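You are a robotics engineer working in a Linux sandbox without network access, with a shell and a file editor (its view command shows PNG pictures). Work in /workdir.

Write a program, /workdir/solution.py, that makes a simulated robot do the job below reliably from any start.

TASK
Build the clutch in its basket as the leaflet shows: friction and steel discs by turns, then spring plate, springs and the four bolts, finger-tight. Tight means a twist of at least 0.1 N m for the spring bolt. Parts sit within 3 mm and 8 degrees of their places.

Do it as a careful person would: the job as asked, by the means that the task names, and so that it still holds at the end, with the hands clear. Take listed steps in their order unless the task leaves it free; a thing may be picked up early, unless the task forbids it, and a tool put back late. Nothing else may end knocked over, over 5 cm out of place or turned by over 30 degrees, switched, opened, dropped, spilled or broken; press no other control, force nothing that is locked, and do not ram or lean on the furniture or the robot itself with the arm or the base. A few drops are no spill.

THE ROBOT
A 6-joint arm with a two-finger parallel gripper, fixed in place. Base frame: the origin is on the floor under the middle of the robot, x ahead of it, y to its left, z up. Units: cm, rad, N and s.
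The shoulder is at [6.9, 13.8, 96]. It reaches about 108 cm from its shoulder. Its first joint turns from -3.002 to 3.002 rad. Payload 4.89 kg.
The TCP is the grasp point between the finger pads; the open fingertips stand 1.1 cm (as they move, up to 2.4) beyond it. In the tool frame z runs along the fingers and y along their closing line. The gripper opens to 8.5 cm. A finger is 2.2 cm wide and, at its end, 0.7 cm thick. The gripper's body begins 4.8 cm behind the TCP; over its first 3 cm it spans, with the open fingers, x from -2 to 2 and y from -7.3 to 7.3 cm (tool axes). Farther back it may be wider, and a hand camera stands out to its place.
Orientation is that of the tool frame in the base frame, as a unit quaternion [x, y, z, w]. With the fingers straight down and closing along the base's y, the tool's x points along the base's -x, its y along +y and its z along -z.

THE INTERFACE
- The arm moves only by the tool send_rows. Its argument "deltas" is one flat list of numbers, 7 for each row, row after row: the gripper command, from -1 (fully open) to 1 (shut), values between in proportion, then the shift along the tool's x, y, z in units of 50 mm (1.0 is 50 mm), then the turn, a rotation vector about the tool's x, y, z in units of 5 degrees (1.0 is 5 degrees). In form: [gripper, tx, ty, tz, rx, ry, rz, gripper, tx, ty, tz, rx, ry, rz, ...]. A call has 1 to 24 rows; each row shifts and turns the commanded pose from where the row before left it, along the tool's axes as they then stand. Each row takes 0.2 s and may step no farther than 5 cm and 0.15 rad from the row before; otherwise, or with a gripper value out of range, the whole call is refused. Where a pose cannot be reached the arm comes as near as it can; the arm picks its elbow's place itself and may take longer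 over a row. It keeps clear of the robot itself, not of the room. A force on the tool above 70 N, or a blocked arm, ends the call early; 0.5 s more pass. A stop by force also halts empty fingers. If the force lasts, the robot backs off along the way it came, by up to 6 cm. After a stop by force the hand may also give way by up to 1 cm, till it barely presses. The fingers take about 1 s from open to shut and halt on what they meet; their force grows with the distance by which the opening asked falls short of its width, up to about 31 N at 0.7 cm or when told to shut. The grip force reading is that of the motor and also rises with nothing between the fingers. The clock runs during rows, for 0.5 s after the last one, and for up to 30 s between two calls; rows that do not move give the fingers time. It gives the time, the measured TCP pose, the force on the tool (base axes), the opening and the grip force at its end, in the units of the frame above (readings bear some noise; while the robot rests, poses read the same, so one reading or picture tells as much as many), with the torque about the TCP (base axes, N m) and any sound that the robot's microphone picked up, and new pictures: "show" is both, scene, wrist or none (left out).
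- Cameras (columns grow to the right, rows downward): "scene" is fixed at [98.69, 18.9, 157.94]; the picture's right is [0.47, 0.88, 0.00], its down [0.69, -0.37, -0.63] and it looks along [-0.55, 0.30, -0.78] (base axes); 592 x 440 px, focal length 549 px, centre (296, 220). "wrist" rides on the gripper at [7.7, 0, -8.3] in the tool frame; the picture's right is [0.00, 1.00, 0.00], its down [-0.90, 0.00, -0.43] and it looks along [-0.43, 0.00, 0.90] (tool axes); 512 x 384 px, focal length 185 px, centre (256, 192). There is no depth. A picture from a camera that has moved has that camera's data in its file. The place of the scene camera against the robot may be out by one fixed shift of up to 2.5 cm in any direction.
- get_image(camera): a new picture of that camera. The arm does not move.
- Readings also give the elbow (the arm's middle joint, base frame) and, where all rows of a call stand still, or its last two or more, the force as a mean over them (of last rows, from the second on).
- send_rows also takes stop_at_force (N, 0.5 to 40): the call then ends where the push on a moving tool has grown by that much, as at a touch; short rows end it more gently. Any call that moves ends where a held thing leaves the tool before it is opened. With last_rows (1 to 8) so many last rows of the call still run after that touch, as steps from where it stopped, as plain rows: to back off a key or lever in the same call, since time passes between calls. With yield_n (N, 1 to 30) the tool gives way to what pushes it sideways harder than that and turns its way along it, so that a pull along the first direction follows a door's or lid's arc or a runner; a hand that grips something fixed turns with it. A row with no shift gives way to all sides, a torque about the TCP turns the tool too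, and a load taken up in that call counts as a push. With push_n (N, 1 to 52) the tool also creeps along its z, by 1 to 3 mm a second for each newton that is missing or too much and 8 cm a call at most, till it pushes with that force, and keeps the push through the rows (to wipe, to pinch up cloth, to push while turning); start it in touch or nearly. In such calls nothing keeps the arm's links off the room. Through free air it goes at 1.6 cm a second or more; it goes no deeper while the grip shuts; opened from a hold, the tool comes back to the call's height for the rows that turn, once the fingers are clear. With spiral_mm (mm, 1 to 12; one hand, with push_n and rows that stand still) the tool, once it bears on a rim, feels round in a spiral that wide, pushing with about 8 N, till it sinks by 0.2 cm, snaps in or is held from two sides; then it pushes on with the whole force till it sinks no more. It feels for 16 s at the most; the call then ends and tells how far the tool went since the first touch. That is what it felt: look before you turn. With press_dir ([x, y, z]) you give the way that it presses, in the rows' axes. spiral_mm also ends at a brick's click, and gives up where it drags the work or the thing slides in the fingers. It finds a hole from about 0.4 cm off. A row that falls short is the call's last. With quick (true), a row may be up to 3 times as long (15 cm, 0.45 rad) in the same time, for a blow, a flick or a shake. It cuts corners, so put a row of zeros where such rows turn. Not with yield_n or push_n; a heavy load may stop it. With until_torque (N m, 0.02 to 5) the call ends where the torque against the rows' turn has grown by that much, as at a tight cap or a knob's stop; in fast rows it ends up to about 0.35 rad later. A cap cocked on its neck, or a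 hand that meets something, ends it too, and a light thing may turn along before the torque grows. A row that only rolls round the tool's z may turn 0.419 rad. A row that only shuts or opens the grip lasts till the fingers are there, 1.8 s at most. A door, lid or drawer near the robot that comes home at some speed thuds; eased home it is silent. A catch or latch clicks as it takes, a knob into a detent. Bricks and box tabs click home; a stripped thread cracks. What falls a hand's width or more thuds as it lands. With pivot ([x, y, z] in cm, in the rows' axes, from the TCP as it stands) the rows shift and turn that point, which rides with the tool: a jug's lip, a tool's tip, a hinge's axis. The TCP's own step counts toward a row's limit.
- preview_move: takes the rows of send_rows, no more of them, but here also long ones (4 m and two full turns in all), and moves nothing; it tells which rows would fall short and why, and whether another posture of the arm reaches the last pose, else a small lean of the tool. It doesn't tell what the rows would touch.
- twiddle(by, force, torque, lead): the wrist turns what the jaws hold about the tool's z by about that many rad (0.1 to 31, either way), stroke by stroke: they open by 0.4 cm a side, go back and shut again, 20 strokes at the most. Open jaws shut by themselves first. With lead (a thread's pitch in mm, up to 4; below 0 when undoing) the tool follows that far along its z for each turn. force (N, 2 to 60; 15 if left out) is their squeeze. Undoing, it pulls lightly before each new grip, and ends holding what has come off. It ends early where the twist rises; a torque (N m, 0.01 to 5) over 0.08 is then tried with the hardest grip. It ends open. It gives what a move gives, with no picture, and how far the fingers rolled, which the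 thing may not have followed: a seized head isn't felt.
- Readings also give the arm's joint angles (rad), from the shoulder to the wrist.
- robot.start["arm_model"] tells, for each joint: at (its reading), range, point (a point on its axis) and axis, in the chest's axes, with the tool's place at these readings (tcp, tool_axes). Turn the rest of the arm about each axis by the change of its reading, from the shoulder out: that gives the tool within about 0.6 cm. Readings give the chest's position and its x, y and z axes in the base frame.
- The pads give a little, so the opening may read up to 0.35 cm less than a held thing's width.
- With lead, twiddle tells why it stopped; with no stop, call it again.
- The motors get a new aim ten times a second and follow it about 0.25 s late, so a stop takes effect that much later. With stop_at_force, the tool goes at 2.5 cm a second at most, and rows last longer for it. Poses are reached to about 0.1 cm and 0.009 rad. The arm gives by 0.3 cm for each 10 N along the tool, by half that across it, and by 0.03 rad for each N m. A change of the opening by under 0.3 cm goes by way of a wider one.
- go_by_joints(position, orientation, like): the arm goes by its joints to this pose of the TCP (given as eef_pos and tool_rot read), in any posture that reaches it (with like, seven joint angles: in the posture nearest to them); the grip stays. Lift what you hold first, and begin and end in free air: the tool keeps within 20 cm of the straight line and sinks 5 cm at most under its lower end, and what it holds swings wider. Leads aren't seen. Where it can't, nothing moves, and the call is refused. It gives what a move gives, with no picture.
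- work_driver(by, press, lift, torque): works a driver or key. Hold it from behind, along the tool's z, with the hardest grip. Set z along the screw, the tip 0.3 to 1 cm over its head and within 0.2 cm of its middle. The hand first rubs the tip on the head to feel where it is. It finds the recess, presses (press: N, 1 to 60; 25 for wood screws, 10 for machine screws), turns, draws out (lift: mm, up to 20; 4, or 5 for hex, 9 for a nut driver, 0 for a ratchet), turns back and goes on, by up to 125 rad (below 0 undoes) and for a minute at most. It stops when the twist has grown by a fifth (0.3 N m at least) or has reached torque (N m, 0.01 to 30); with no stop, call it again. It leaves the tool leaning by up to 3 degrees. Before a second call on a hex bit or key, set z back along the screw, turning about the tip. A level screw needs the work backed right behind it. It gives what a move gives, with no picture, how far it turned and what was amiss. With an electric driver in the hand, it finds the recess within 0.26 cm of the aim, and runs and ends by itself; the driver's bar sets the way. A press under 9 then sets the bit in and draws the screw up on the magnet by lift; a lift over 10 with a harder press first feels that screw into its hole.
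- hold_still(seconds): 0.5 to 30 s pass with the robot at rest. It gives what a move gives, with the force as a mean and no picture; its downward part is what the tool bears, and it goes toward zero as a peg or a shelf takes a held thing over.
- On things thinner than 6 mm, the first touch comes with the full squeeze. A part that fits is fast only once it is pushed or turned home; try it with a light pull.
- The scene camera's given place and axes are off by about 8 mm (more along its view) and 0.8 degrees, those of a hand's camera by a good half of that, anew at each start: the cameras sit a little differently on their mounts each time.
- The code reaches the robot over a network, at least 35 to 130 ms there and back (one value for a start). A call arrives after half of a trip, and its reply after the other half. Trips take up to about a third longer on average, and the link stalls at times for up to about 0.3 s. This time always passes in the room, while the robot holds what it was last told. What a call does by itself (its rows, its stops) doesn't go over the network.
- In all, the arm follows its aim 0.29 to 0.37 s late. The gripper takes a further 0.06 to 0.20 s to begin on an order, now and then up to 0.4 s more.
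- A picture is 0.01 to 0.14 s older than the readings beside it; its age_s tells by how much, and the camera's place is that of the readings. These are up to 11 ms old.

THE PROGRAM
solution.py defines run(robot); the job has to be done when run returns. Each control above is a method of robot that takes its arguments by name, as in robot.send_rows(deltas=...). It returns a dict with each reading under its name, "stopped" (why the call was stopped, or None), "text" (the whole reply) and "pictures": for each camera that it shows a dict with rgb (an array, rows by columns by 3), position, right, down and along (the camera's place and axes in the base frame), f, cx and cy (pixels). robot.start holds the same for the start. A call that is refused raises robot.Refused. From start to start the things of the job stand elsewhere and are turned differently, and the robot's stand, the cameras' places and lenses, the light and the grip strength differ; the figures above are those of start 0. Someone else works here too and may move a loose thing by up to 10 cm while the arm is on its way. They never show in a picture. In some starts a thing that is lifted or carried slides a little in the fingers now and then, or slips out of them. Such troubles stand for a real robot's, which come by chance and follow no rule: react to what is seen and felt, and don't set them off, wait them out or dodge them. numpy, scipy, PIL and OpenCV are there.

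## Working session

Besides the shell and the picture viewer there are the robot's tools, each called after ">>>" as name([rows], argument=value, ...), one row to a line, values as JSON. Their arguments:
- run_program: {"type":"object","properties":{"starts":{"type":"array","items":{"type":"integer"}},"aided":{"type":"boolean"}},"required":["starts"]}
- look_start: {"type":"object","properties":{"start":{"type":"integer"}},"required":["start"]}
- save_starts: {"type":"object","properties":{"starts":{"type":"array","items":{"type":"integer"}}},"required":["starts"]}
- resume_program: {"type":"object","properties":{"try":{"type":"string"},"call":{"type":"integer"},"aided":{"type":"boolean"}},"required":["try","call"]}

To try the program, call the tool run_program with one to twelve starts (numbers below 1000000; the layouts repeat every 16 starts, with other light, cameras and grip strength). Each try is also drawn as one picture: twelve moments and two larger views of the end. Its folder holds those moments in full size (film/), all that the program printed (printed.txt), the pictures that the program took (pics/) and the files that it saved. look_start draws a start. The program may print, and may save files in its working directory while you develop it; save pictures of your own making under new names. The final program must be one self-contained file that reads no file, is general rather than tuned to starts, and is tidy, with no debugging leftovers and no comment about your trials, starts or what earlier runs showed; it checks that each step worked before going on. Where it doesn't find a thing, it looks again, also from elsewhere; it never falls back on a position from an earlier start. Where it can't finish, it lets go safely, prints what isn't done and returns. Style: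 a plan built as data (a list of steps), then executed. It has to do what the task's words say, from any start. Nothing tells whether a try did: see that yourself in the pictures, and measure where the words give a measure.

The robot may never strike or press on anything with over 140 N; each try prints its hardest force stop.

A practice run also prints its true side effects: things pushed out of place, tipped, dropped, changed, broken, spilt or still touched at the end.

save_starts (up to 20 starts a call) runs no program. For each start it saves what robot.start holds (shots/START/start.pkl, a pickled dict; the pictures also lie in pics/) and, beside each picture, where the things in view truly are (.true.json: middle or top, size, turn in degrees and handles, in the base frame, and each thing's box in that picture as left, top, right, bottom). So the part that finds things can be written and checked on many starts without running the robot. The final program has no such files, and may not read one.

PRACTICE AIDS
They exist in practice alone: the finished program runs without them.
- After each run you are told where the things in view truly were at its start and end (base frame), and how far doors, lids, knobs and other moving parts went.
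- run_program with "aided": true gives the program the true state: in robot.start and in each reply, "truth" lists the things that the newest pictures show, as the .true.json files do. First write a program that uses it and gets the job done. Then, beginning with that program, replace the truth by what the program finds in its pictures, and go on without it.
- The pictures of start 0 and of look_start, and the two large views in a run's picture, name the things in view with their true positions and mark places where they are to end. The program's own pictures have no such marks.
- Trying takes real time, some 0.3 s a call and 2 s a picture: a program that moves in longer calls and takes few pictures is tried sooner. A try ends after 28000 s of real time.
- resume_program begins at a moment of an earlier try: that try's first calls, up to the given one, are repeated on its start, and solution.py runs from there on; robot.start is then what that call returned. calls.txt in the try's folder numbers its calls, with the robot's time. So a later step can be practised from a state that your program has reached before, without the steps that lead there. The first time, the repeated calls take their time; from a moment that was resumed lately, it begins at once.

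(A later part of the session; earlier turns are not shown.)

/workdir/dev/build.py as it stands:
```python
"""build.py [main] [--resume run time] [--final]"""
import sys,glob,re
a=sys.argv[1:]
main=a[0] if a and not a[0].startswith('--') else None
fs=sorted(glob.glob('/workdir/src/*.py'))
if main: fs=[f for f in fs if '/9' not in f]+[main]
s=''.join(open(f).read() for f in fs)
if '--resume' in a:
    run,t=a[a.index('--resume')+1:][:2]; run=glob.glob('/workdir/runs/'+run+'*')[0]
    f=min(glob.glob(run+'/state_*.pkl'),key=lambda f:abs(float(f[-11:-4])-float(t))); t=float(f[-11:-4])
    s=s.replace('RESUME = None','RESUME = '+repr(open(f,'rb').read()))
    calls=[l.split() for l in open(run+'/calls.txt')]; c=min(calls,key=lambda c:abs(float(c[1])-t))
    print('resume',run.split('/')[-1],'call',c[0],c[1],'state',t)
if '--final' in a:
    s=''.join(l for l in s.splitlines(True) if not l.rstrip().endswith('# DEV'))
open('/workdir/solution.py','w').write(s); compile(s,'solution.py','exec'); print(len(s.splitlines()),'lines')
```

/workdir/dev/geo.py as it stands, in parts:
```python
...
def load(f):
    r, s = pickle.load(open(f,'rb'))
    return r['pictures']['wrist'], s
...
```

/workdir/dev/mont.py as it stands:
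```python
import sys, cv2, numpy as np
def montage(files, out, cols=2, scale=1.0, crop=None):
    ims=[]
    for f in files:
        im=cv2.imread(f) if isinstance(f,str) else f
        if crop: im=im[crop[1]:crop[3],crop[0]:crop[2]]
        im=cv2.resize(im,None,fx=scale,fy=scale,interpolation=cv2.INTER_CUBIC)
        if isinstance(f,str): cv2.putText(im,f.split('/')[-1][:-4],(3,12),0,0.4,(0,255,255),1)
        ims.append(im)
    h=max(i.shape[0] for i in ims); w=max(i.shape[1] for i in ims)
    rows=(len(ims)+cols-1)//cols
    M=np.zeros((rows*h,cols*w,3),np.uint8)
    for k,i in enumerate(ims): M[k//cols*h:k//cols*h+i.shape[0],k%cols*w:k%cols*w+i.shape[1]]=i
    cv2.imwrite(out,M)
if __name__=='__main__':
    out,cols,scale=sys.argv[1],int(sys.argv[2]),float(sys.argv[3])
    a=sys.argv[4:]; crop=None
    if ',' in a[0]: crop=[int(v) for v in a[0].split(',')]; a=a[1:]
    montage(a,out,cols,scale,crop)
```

```bash
cd /workdir && grep -n "hole" runs/043_start117/trace.txt | head; grep -nE "press|lowered|plan|search" runs/043_start117/trace.txt | cut -c1-170 | head -60
```

```text
1:## plan 983.4 bolt [ 19.4 -17.6   1.4] hole 17.4 w 1.9 lean 13 60 tilt 0 []
13:## plan 1002.4 bolt [ 19.6 -17.6   1.4] hole 18.9 w 1.9 lean 13 60 tilt 0 []
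126:## plan 1280.7 bolt [-19.2 -12.    1.4] hole 16.5 w 1.9 lean 45 15 tilt 0 []
136:## plan 1298.9 bolt [-19.  -11.8   1.4] hole 16.7 w 1.9 lean 45 15 tilt 0 []
1:## plan 983.4 bolt [ 19.4 -17.6   1.4] hole 17.4 w 1.9 lean 13 60 tilt 0 []
13:## plan 1002.4 bolt [ 19.6 -17.6   1.4] hole 18.9 w 1.9 lean 13 60 tilt 0 []
32:##   lowered 0.57 [0.7, 0.4, 0.5]
34:##   press {} []
35:##   lowered 0.28 [-0.1, -0.2, -0.3]
37:##   press {'spiral_mm': 3} ['the tool went since the first touch: [0.04, 0.3, 0.0]']
38:##   lowered 0.04 [-2.4, -0.1, 3.1]
41:## plan 1045.8 bolt [  7.3 -16.2   1.9] basket 0.2 w 1.33 lean 0 0 tilt 0 []
51:## plan 1056.8 bolt [  7.4 -16.1   1.9] basket 0.1 w 1.33 lean 0 0 tilt 0 []
69:##   lowered 0.48 [-1.0, 0.5, 0.9]
71:##   press {} []
72:##   lowered 0.47 [-0.9, -1.2, 5.6]
74:##   press {'spiral_mm': 3} ['the tool went since the first touch: [-0.24, -0.13, -0.6]']
75:##   lowered -0.15 [0.3, 0.0, 1.4]
99:## plan 1245.5 bolt [ -0.2 -22.6   1. ] rest 22.4 w 1.9 lean 5 51 tilt 54 []
109:## plan 1257.4 bolt [ -0.2 -22.5   1. ] rest 22.4 w 1.9 lean 5 51 tilt 54 []
126:## plan 1280.7 bolt [-19.2 -12.    1.4] hole 16.5 w 1.9 lean 45 15 tilt 0 []
136:## plan 1298.9 bolt [-19.  -11.8   1.4] hole 16.7 w 1.9 lean 45 15 tilt 0 []
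155:##   lowered 0.63 [0.7, -0.3, 0.2]
157:##   press {} []
158:##   lowered 0.61 [-0.7, -0.3, 4.8]
160:##   press {'spiral_mm': 3} ['the tool went since the first touch: [-0.01, 0.14, -0.67]']
161:##   lowered -0.06 [0.5, 0.7, 0.1]
164:## plan 1334.2 bolt [ -6.4 -18.    1.9] basket 0.2 w 1.33 lean 0 0 tilt 0 []
175:## plan 1342.4 bolt [ -6.3 -17.9   1.9] basket 0.2 w 1.33 lean 0 0 tilt 0 []
191:##   lowered 0.47 [-0.9, 0.0, -0.3]
193:##   press {} []
194:##   lowered 0.42 [-2.3, -0.4, 5.5]
196:##   press {'spiral_mm': 3} ['the tool went since the first touch: [-0.14, -0.04, -0.43]']
197:##   lowered -0.02 [0.7, 1.4, 0.1]
```

```bash
cd /workdir && cat runs/040_start111/printed.txt | cut -c1-600; ls runs/040_start111 | head; awk '$2>470 && $2<600' runs/040_start111/calls.txt | cut -c1-200; ls runs/040_start111/pics | sed -n '1,400p' | grep png | tr '\n' ' ' | cut -c1-2500
```

```text
spring 4: the arm was stopped: stopped in row 5: the arm was blocked (hand on something outside); the commanded pose is now the measured one
spring 4: the arm was stopped: stopped in row 1: the arm was blocked; the commanded pose is now the measured one
The clutch is built.
calls.txt
film
film.png
pics
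printed.txt
solution.py
238 470.5 s send_rows
239 471.6 s send_rows
240 472.8 s send_rows
241 473.9 s send_rows
242 475.0 s send_rows
243 476.1 s send_rows
244 478.5 s send_rows
245 479.8 s send_rows
246 485.7 s send_rows
247 486.8 s send_rows
248 488.1 s send_rows
249 489.7 s send_rows
250 494.9 s send_rows
251 497.8 s send_rows
252 501.8 s send_rows
253 509.0 s send_rows
254 511.9 s send_rows
255 513.1 s send_rows
256 514.6 s send_rows
257 515.9 s send_rows
258 521.5 s send_rows
259 522.4 s send_rows
260 523.9 s send_rows
261 525.0 s send_rows
262 526.1 s send_rows
263 529.4 s send_rows
264 530.7 s send_rows
265 532.1 s send_rows
266 533.6 s send_rows
267 536.3 s send_rows
268 539.9 s send_rows
269 542.2 s send_rows
270 545.8 s send_rows
271 548.3 s send_rows
272 550.8 s send_rows
273 553.2 s send_rows
274 555.3 s send_rows
275 558.2 s send_rows
276 567.7 s send_rows
277 570.5 s send_rows
278 573.4 s send_rows
279 574.8 s send_rows
280 575.9 s send_rows
281 578.1 s send_rows
282 579.2 s send_rows
283 580.7 s send_rows
284 582.0 s send_rows
285 585.2 s send_rows
286 586.7 s send_rows
287 587.8 s send_rows
288 591.2 s send_rows
289 592.9 s send_rows
290 594.2 s send_rows
291 595.8 s send_rows
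292 598.6 s send_rows
000_scene.png 000_wrist.png 001_wrist.png 002_wrist.png 004_wrist.png 005_wrist.png 007_wrist.png 008_wrist.png 010_wrist.png 011_wrist.png 013_wrist.png 015_wrist.png 026_wrist.png 035_wrist.png 044_wrist.png 046_wrist.png 053_wrist.png 061_wrist.png 068_wrist.png 070_wrist.png 082_wrist.png 089_wrist.png 098_wrist.png 099_wrist.png 108_wrist.png 116_wrist.png 123_wrist.png 124_wrist.png 131_wrist.png 139_wrist.png 147_wrist.png 149_wrist.png 155_wrist.png 162_wrist.png 169_wrist.png 170_wrist.png 178_wrist.png 185_wrist.png 192_wrist.png 193_wrist.png 200_wrist.png 206_wrist.png 208_wrist.png 214_wrist.png 226_wrist.png 233_wrist.png 234_wrist.png 235_wrist.png 241_wrist.png 250_wrist.png 251_wrist.png 252_wrist.png 253_wrist.png 261_wrist.png 268_wrist.png 269_wrist.png 270_wrist.png 272_wrist.png 278_wrist.png 291_wrist.png 292_wrist.png 293_wrist.png 294_wrist.png 302_wrist.png 310_wrist.png 311_wrist.png 313_wrist.png 314_wrist.png 315_wrist.png 316_wrist.png 317_wrist.png 318_wrist.png 319_wrist.png 320_wrist.png 321_wrist.png 323_wrist.png 330_wrist.png 336_wrist.png 337_wrist.png 338_wrist.png 340_wrist.png 347_wrist.png 393_wrist.png 394_wrist.png 395_wrist.png 396_wrist.png 403_wrist.png 432_wrist.png 433_wrist.png 434_wrist.png 435_wrist.png 442_wrist.png 470_wrist.png 471_wrist.png 472_wrist.png 473_wrist.png 480_wrist.png 504_wrist.png 
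```

```bash
cd /workdir && cat src/50_scene.py src/60_survey.py
```

```text
# ---------------------------------------------------------------- what stands on the bench

class Solid:
    """A ring (inner and outer radius) or a box (half sizes) between two heights in its own frame."""

    def __init__(self, pose, a, b, bottom, top, box=False):
        self.pose, self.a, self.b, self.bottom, self.top, self.box = pose, a, b, bottom, top, box

    def gaps(self, points):
        """How far each point lies outside; below zero inside."""
        x, y, z = np.moveaxis((points - self.pose.p) @ self.pose.R, -1, 0)
        sides = [np.maximum(self.bottom - z, z - self.top)]
        if self.box:
            sides += [np.abs(x) - self.a, np.abs(y) - self.b]
        else:
            radius = np.hypot(x, y)
            sides.append(np.maximum(self.a - radius, radius - self.b) if self.a else radius - self.b)
        sides = np.array(sides)
        return np.linalg.norm(np.maximum(sides, 0), axis=0) + np.minimum(sides.max(0), 0)


class Part:
    def __init__(self, kind, pose):
        self.kind, self.pose = kind, pose

    def solids(self):
        return [Solid(self.pose, *shape) for shape in SHAPES[self.kind]]

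    def points(self):
        """Points on its edges, in its own frame."""
        return np.vstack([radius * heading(repeated(int(8 + 8 * radius), [0])) + z * UP
                          for inner, outer, *heights in SHAPES[self.kind]
                          for radius in np.arange(outer, max(inner, 0.1), -1.1) for z in heights])

    def top(self):
        return self.pose(self.points())[:, 2].max()


class Scene:
    """The bench as last seen. Its frame stands under the basket's axis, with y away from the robot."""

    def __init__(self, basket, shoulder):
        self.frame = basket if basket.R[:, 1] @ (basket.p - shoulder) > 0 else basket.spun(PI)
        self.z = basket.p[2]
        self.boards, self.holders, self.loose, self.fitted = [], [], [], []
        self.misses = []  # tool poses at which a grip has failed

    def aligned(self, pose, period):
        """The pose, turned by whole periods to face as the scene's frame does."""
        return level(pose.p, self.frame.yaw + wrap(pose.yaw - self.frame.yaw, period))

    def slots(self):
        return [board @ Pose([x, y, RAIL_TOP]) for board in self.boards
                for x in (-SLOT_OFFSET, SLOT_OFFSET) for y in (-SLOT_OFFSET, SLOT_OFFSET)]

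    def holes(self):
        return [holder @ Pose([x, -2.6, HOLDER[3]]) for holder in self.holders for x in HOLDER_PLACES]

    def clearings(self):
        """Level spots for a small part, between rails that keep it from rolling away."""
        return [board @ Pose([x, y, BOARD[3]]) for board in self.boards
                for x in (-SLOT_OFFSET, 0, SLOT_OFFSET) for y in (-10, -5, 0, 5)]

    def loose_of(self, kind):
        return [part for part in self.loose if part.kind == kind]

    def missing(self, kind):
        return STOCK[kind] - sum(part.kind == kind for part in self.loose + self.fitted)

    def fitted_at(self, kind, post):
        return [part for part in self.fitted if part.kind == kind and norm((part.pose.p - post)[:2]) < 1]

    def strays(self):
        """Loose parts that lie in, on or against the basket."""
        return [part for part in self.loose
                if np.linalg.norm((part.pose(part.points()) - self.frame.p)[:, :2], axis=1).min() < 6.4]

    def span(self):
        """How far the work reaches to the left and to the right of the basket."""
        ends = [self.frame.inv()(board.p)[0] + side * BOARD[0] for board in self.boards for side in (-1, 1)]
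        return min(ends + [-40.0]), max(ends + [40.0])

    def contains(self, points):
        x, y, _ = self.frame.inv()(points).T
        left, right = self.span()
        return (x > left - 1) & (x < right + 8) & (y > -32) & (y < 14)

    def basket_solids(self):
        rings = [(0, 6.6, BASE_TOP, FLOOR), (5.35, 5.75, FLOOR, WALL_TOP), (3.27, 3.9, FLOOR, HUB_TOP),
                 (0, 0.9, FLOOR, 4.4)]
        return ([Solid(self.frame, 7.5, 7.5, 0, BASE_TOP, box=True)] + [Solid(self.frame, *ring) for ring in rings]
                + [Solid(self.frame @ Pose(post), 0, 0.5, FLOOR, POST_TOP) for post in POSTS])

    def fixtures(self):
        solids = [Solid(self.frame, 200, 200, -20, 0, box=True)] + self.basket_solids()
        for board in self.boards:
            solids.append(Solid(board, *BOARD, box=True))
            solids += [Solid(board @ Pose([x + dx, 0, 0]), 0.4, 14.05, 0, RAIL_TOP, box=True)
                       for x in (-SLOT_OFFSET, SLOT_OFFSET) for dx in (-RAIL_OFFSET, RAIL_OFFSET)]
        for holder in self.holders:
            solids.append(Solid(holder, *HOLDER, box=True))
            solids += [Solid(holder @ Pose([x, 2.4, 0]), 0, 0.45, 0, 2.8) for x in HOLDER_PLACES]
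        return solids + [solid for part in self.fitted for solid in part.solids()]

    def solids(self, skip=None):
        return self.fixtures() + [solid for part in self.loose if part is not skip for solid in part.solids()]

    def fence(self):
        """Walls that keep the hand over the work, clear of the leaflet behind it and of what stands beside it."""
        left, right = self.span()
        back = self.frame @ Pose([0, 13.0, 0], turn([-PI / 2 - 0.45, 0, 0]))
        return [Solid(back, 30, 32, 0, 8, box=True),
                Solid(self.frame @ Pose([left - 27, 10, 0]), 20, 40, -20, 100, box=True),
                Solid(self.frame @ Pose([right + 40, 10, 0]), 20, 40, -20, 100, box=True)]

    def hider(self, skip, near, radius=12.0):
        """A test of whether the things near a place hide points from a view."""
        solids = [solid for solid in self.solids(skip)[1:] if solid.gaps(near) < radius]

        def hidden(view, points):
            path = points + np.multiply.outer(np.arange(0.4, 7, 0.35), unit(view.pose.p - points))
            close = [solid for solid in solids if solid.gaps(path[::4]).min() < 1.0]
            return np.any([np.zeros(len(points))] + [(solid.gaps(path) < 0.03).any(0) for solid in close], 0)

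        return hidden


def crowding(points, radii, solids, wanted=0.6):
    """The least gap between spheres and solids, and a cost for the gaps that are narrower than wanted."""
    gaps = np.array([(solid.gaps(points) - radii).min() for solid in solids])
    costs = np.maximum(1 - gaps / wanted, 0) ** 2 + 5 * np.maximum(1 - 2 * gaps / wanted, 0) ** 2
    return gaps.min(), float(costs.sum())


# ---------------------------------------------------------------- finding the work

def layout(discs, shoulder):
    """A frame between the two stocks of discs, with x towards the steel ones and y away from the robot."""
    friction, steel = (np.mean([pose.p for k, pose in discs if k == kind], 0) for kind in ("friction", "steel"))
    frame = level((friction + steel) / 2, bearing(steel - friction))
    return frame if frame.R[:, 1] @ (frame.p - shoulder) > 0 else frame.spun(PI)


def glance(arm, frame, x, y, height, yaw=0.0, lean=0.0):
    """A hand picture of a point of the frame's plane; at yaw 0 the camera is on the robot's side."""
    goal = arm.viewpoint(frame([x, y, 0]), frame.p[2] + height, frame.yaw - PI / 2 + yaw, lean)
    arm.go(*arm.route(goal, frame.p[2] + 12.5), rest=2, show="wrist")
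    return arm.picture()


def find_stock(arm):
    """A first hand picture of the discs, with the discs in it."""
    shoulder, view = arm.reach.shoulder, arm.picture("scene")
    z = shoulder[2] - 20
    discs = first_sight(view, Grid(view.on_plane(view.centre, z), 70, 0.3), z)
    frames = [layout(discs, shoulder)] if len({kind for kind, _ in discs}) == 2 else []
    frames += [level(shoulder + 60 * heading(angle) - 20 * UP, angle - PI / 2) for angle in (0.0, 0.5, 1.0, -0.5, -1.0)]
    for frame in frames:
        view = glance(arm, frame, 0, 0, 25, 0, 0.1)
        discs = first_sight(view, Grid(frame.p, 55, 0.3), frame.p[2])
        if len(discs) >= 4 and len({kind for kind, _ in discs}) == 2:
            return view, discs
    raise Trouble("the discs are not to be seen")


# Where the hand camera looks first: x, y, height, yaw and lean in the frame between the discs.
SURVEY = [(-12, 0, 13.5, -1.3, 0.5), (0, 7, 12.5, -1.5, 0.0), (-6, -11, 13.5, -0.3, 0.0), (8, -12, 13.5, 0.4, 0.0),
          (0, 7, 12.5, 1.4, 0.0), (14, 0, 12.5, 0.7, -0.3), (27, 6, 14.5, 0.0, 0.0)]


def survey(arm):
    """Calibrates the hand camera and finds the basket. Gives the scene and the pictures."""
    first, discs = find_stock(arm)
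    frame = layout(discs, arm.reach.shoulder)
    views = [first] + [glance(arm, frame, *place) for place in SURVEY]
    arm.fix, height, discs = calibrate(views, discs)
    bench = height - RAIL_TOP
    for yaw in (0.0, -1.0, 1.0):
        near = sorted(views, key=lambda view: norm(view.pose.p - frame([0, 9, 20])))[:4]
        basket, share = fit_basket(views, spot_basket(near, frame([0, 5, 0]), 16, bench)[1])
        LOG('basket', basket.p.round(2), round(math.degrees(basket.yaw), 2), round(share, 2), 'bench', round(bench, 2), 'fix', arm.fix.p.round(2))  # DEV
        if share > 0.45:
            break
        views.append(glance(arm, frame, 0, 7, 14, yaw))
    else:
        raise Trouble("the basket is not to be seen")
    arm.gains = grey_gains(near, basket)
    for view in views:
        view.rgb = view.rgb * arm.gains
    return Scene(basket, arm.reach.shoulder), views
```

```bash
cd /workdir && python3 - <<'E'
from PIL import Image
import json
names=[278,291,292,293,294,302,310,311,313,314,321,323]
W=Image.new('RGB',(512*4,384*3))
for i,n in enumerate(names):
    W.paste(Image.open(f'runs/040_start111/pics/{n:03d}_wrist.png'),(512*(i%4),384*(i//4)))
    j=json.load(open(f'runs/040_start111/pics/{n:03d}_wrist.json')); print(n,{k:j[k] for k in j if k in('position','along','time','age_s')})
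W.save('m0.png')
E
wc -l runs/040_start111/calls.txt; grep -v send_rows runs/040_start111/calls.txt | head -20; head -5 runs/040_start111/calls.txt
```

```text
278 {'position': [35.46, 55.08, 95.91], 'along': [0.3023, 0.3073, -0.9023], 'age_s': 0.109}
291 {'position': [39.92, 59.83, 95.14], 'along': [0.3031, 0.307, -0.9022], 'age_s': 0.084}
292 {'position': [48.23, 49.87, 92.73], 'along': [-0.0087, 0.4339, -0.9009], 'age_s': 0.101}
293 {'position': [29.47, 50.67, 91.27], 'along': [-0.0107, 0.4292, -0.9031], 'age_s': 0.105}
294 {'position': [43.11, 61.29, 92.62], 'along': [-0.4138, 0.1046, -0.9044], 'age_s': 0.109}
302 {'position': [18.52, 58.32, 91.63], 'along': [0.4772, -0.2523, -0.8418], 'age_s': 0.094}
310 {'position': [46.06, 60.1, 95.18], 'along': [-0.3792, 0.2046, -0.9024], 'age_s': 0.11}
311 {'position': [14.07, 58.48, 96.65], 'along': [0.2024, 0.3818, -0.9018], 'age_s': 0.115}
313 {'position': [25.77, 44.16, 96.32], 'along': [-0.1267, 0.4041, -0.9059], 'age_s': 0.086}
314 {'position': [36.66, 58.36, 96.19], 'along': [0.4147, 0.1158, -0.9026], 'age_s': 0.09}
321 {'position': [13.57, 54.08, 90.49], 'along': [-0.0005, 0.4336, -0.9011], 'age_s': 0.106}
323 {'position': [22.45, 48.62, 89.99], 'along': [-0.003, 0.4303, -0.9027], 'age_s': 0.11}
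450 runs/040_start111/calls.txt
306 685.6 s twiddle
309 749.4 s twiddle
311 779.1 s twiddle
358 910.3 s twiddle
362 975.3 s twiddle
366 1021.4 s twiddle
397 1137.3 s twiddle
399 1200.1 s twiddle
400 1235.1 s twiddle
430 1346.1 s twiddle
431 1407.7 s twiddle
432 1441.1 s twiddle
1 4.0 s send_rows
2 8.0 s send_rows
3 10.3 s send_rows
4 13.3 s send_rows
5 15.6 s send_rows
```

View /workdir/m0.png

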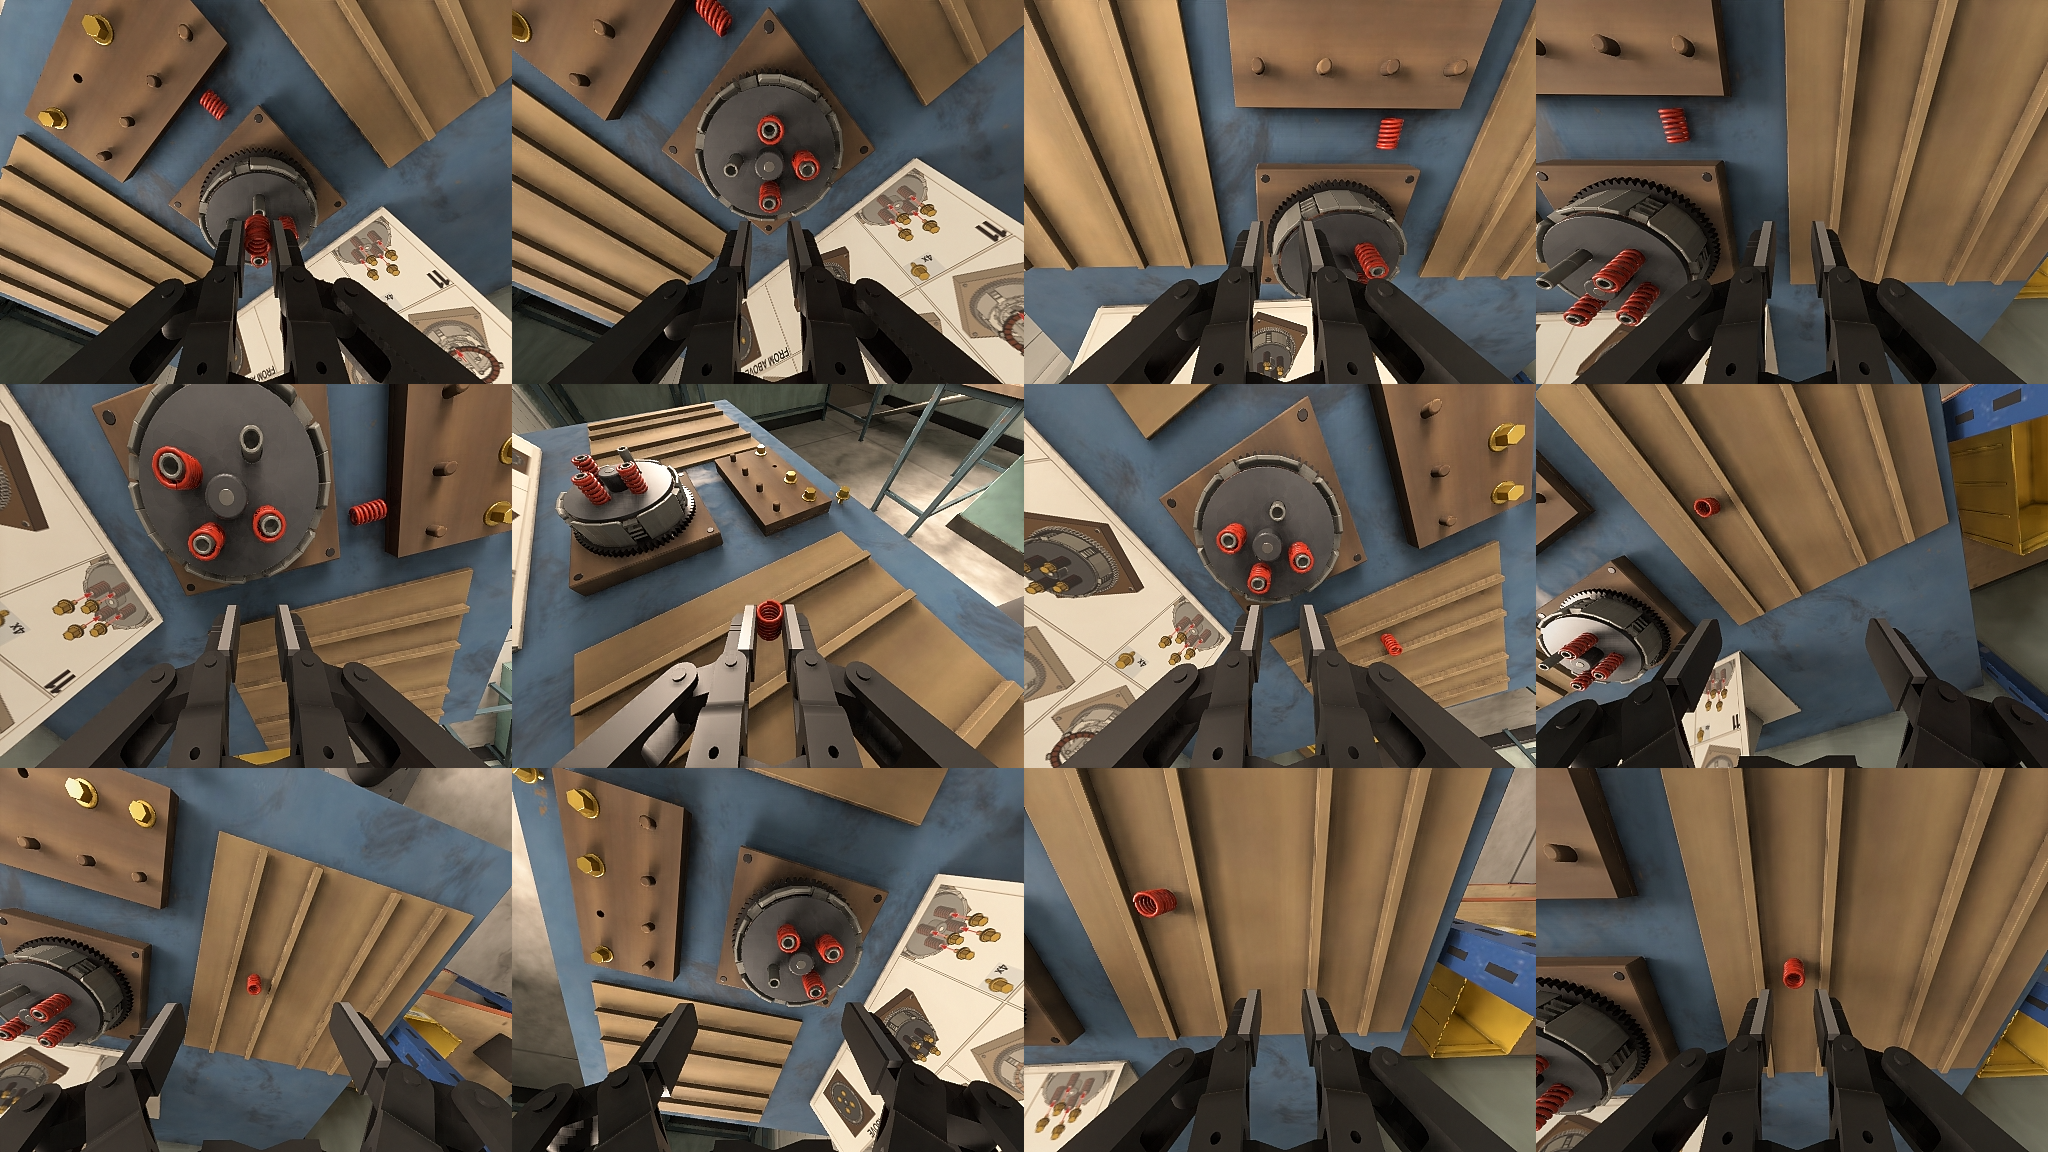

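```bash
cd /workdir && cat > dev/main_peek.py <<'E'


def run(robot):
    print(robot.start["text"][:1200])
    robot.get_image(camera="scene")
    robot.get_image(camera="wrist")
E
python3 dev/build.py dev/main_peek.py
```

```text
1931 lines
```

>>> resume_program(try="040_start111", call=260)

```text
start 111: the program ran to its end; ended at 524 s after 2 calls; force stops 0; side effects: cl spring0 is still touched; picture: runs/044_start111/film.png
truly, at the start (base frame, cm): friction disc middle [22.7, 49.1, 75.5], turned 1.0 degrees; toothed steel disc middle [62.6, 47.2, 75.5], turned 8.0 degrees; friction disc middle [8.3, 48.8, 75.5], turned 23.0 degrees; toothed steel disc middle [77.0, 47.5, 75.5], turned 22.0 degrees; friction disc middle [22.4, 63.5, 75.5], turned 45.0 degrees; toothed steel disc middle [62.3, 61.6, 75.5], turned 36.0 degrees; friction disc middle [8.0, 63.2, 75.5], turned 67.0 degrees; spring plate middle [79.5, 58.7, 76.4], turned 149.0 degrees; clutch spring middle [38.6, 52.6, 74.8], turned 1.0 degrees; clutch spring middle [40.7, 47.9, 77.1], turned 0.0 degrees; clutch spring middle [47.5, 52.6, 75.2], turned -150.0 degrees; clutch spring middle [52.9, 53.2, 75.2], turned -153.0 degrees; spring bolt middle [36.1, 42.9, 75.8], turned 0.0 degrees; spring bolt middle [40.7, 42.9, 75.8], turned 0.0 degrees; spring bolt middle [34.9, 37.9, 75.1], turned -111.0 degrees; spring bolt middle [49.9, 42.9, 75.8], turned 0.0 degrees
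truly, at the end (base frame, cm): friction disc middle [43.0, 63.1, 78.0], turned 180.0 degrees; friction disc middle [43.1, 63.0, 79.0], turned -60.0 degrees; friction disc middle [43.0, 63.0, 77.5], turned 120.0 degrees; friction disc middle [43.0, 63.0, 78.5], turned 61.0 degrees; spring plate middle [43.0, 63.0, 80.2], turned 180.0 degrees; clutch spring middle [22.6, 56.3, 77.0], turned -15.0 degrees; clutch spring middle [41.2, 61.3, 80.9], turned -46.0 degrees; clutch spring middle [44.8, 64.9, 80.9], turned 172.0 degrees; clutch spring middle [41.1, 64.8, 80.9], turned -112.0 degrees; spring bolt middle [36.1, 42.9, 75.8], turned 0.0 degrees; spring bolt middle [40.7, 42.9, 75.8], turned 0.0 degrees; spring bolt middle [34.9, 37.9, 75.1], turned -111.0 degrees; spring bolt middle [49.9, 42.9, 75.8], turned 0.0 degrees; disc board middle [15.3, 56.2, 74.7], turned 1.0 degrees; bolt holder middle [43.0, 45.5, 75.4], turned 0.0 degrees; clutch leaflet middle [53.0, 85.8, 87.3], turned 3.0 degrees
time: 523.9
eef_pos: [21.01, 57.14, 78.37]
tool_rot: [0.846, -0.217, 0.472, 0.122]
force: [-0.9, -0.4, 0.3]
mean force: [-0.5, 0.41, -1.04]
wrist_torque: [-0.01, 0.0, 0.0]
gripper_width: 1.67
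grasp_force: 43.9
joint angles: [1.415, 0.815, 0.0, 1.597, 1.906, 2.498, -0.967]
elbow: [10.11, 30.62, 125.23]
joints allow a turn about the tool's z of: [4.014, -2.094]
the wrist leant on something, up to 45 N
chest position: [0.0, 0.01, 96.01]
chest axes: [[1.0, 0.0, -0.0001], [0.0, 1.0, -0.0001], [0.0001, 0.0001, 1.0]]
stops so far: 1
stopped in row 5: the arm was blocked (hand on something outside); the commanded pose is now the measured one
```

```bash
cd /workdir && ls runs/044_start111/pics runs/044_start111/film | tail -30; grep -l "leant" runs/*/trace.txt runs/*/printed.txt 2>/dev/null | head
```

```text
runs/044_start111/film:
00_0s.png
01_24s.png
02_57s.png
03_82s.png
04_110s.png
05_141s.png
06_187s.png
07_235s.png
08_294s.png
09_367s.png
10_456s.png
11_524s.png

runs/044_start111/pics:
305_scene.json
305_scene.png
306_wrist.json
306_wrist.png
runs/044_start111/printed.txt
```

View /workdir/runs/044_start111/film.png

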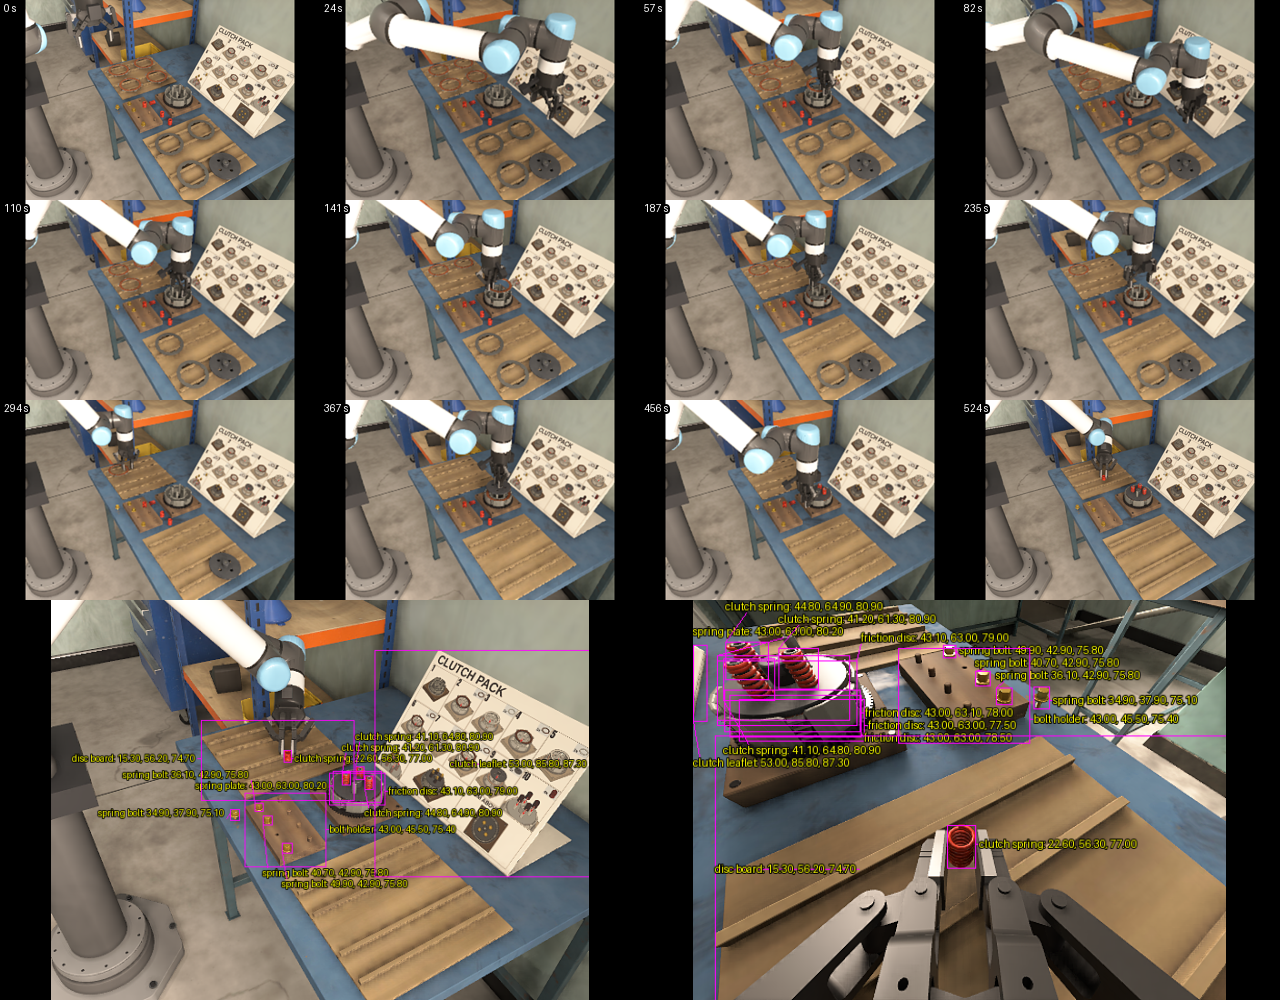

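```bash
cd /workdir && cat dev/lib.py | head -40; python3 - <<'E'
from PIL import Image
names=[311,313,321,323]
W=Image.new('RGB',(1024*2,768*2))
for i,n in enumerate(names):
    W.paste(Image.open(f'runs/040_start111/pics/{n:03d}_wrist.png').resize((1024,768),Image.LANCZOS),(1024*(i%2),768*(i//2)))
W.save('m0.png')
Image.open('runs/044_start111/pics/305_scene.png').resize((1776,1320),Image.LANCZOS).crop((300,0,1300,700)).save('m1.png')
E
```

```text
import sys, glob, pickle, json, time, os
sys.path.insert(0, 'dev')
from mont import montage
def TRACE(*a): pass
def LOG(*a): print(*a)
def KEEP(*a): pass
def SAVE(*a): pass
exec(''.join(l for l in open('src/05_dev.py').read().split('def _flat')[1].join(['def _flat','']).split('def SAVE')[0]))
for _f in sorted(glob.glob('src/[1-8]*.py')): exec(compile(open(_f).read(), _f, 'exec'))
def loadv(f):
    d = pickle.load(open(f, 'rb'))
    v = View(d['picture'], Pose(*d['fix']), d['width']); v.tool = Pose(*d['tool']); v.truth = d['truth']; v.name = f; v.rgb = v.rgb * d.get('gains', 1); v.time = d['time']
    if 'hand_mask' in globals(): v.free = hand_mask(v)
    return v
def loadrun(r): return [loadv(f) for f in sorted(glob.glob(r + '/v*.pkl'))]
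def bgr(im): return np.ascontiguousarray(np.clip(im, 0, 255).astype(np.uint8)[:, :, ::-1])
def truth(s): return json.load(open(f'shots/{s % 16}/pics/000_scene.true.json'))['things']
RUNS = {int(r.split('start')[1]): r for r in glob.glob('runs/00[78]_*')}
def survey(s):
    vs=loadrun(RUNS[s]); p,R,h,discs=pickle.load(open('dev/cals.pkl','rb'))[s]
    for v in vs: v.fix=Pose(p,R); v.free=hand_mask(v)
    return vs,h,[(k,Pose(p,R)) for k,p,R in discs]
def frame(discs):
    F=np.mean([p.p for k,p in discs if k=='friction'],0); S=np.mean([p.p for k,p in discs if k=='steel'],0)
    C=(F+S)/2; u=unit((S-F)*[1,1,0]); n=np.cross(UP,u)
    if n@(C-[6,0,0])<0: n=-n
    return C,u,n
def draw(im,v,pts,col=(0,255,0),sc=1,off=(0,0)):
    for q in v.project(pts).reshape(-1,2):
        x,y=(q-off+0.5)*sc-0.5
        if -5<x<im.shape[1]+5 and -5<y<im.shape[0]+5: cv2.circle(im,(int(round(x*16)),int(round(y*16))),12,col,-1,cv2.LINE_AA,4)
def zoom(v,point,half=60,sc=4,pts=(),cols=((0,255,0),(0,0,255),(255,0,255),(255,255,0))):
    c=np.rint(v.project(point)).astype(int)
    im=cv2.copyMakeBorder(bgr(v.rgb),600,600,600,600,0); c=np.clip(c,-400,900)
    im=cv2.resize(im[c[1]-half+600:c[1]+half+600,c[0]-half+600:c[0]+half+600],None,fx=sc,fy=sc,interpolation=cv2.INTER_CUBIC)
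    for p,col in zip(pts,cols): draw(im,v,p,col,sc,c-half)
    return im
def basket_of(s): return Pose(*pickle.load(open('dev/baskets.pkl','rb'))[s])
def survey2(s):
    vs,h,discs=survey(s); B=basket_of(s); g=grey_gains(vs,B)
```

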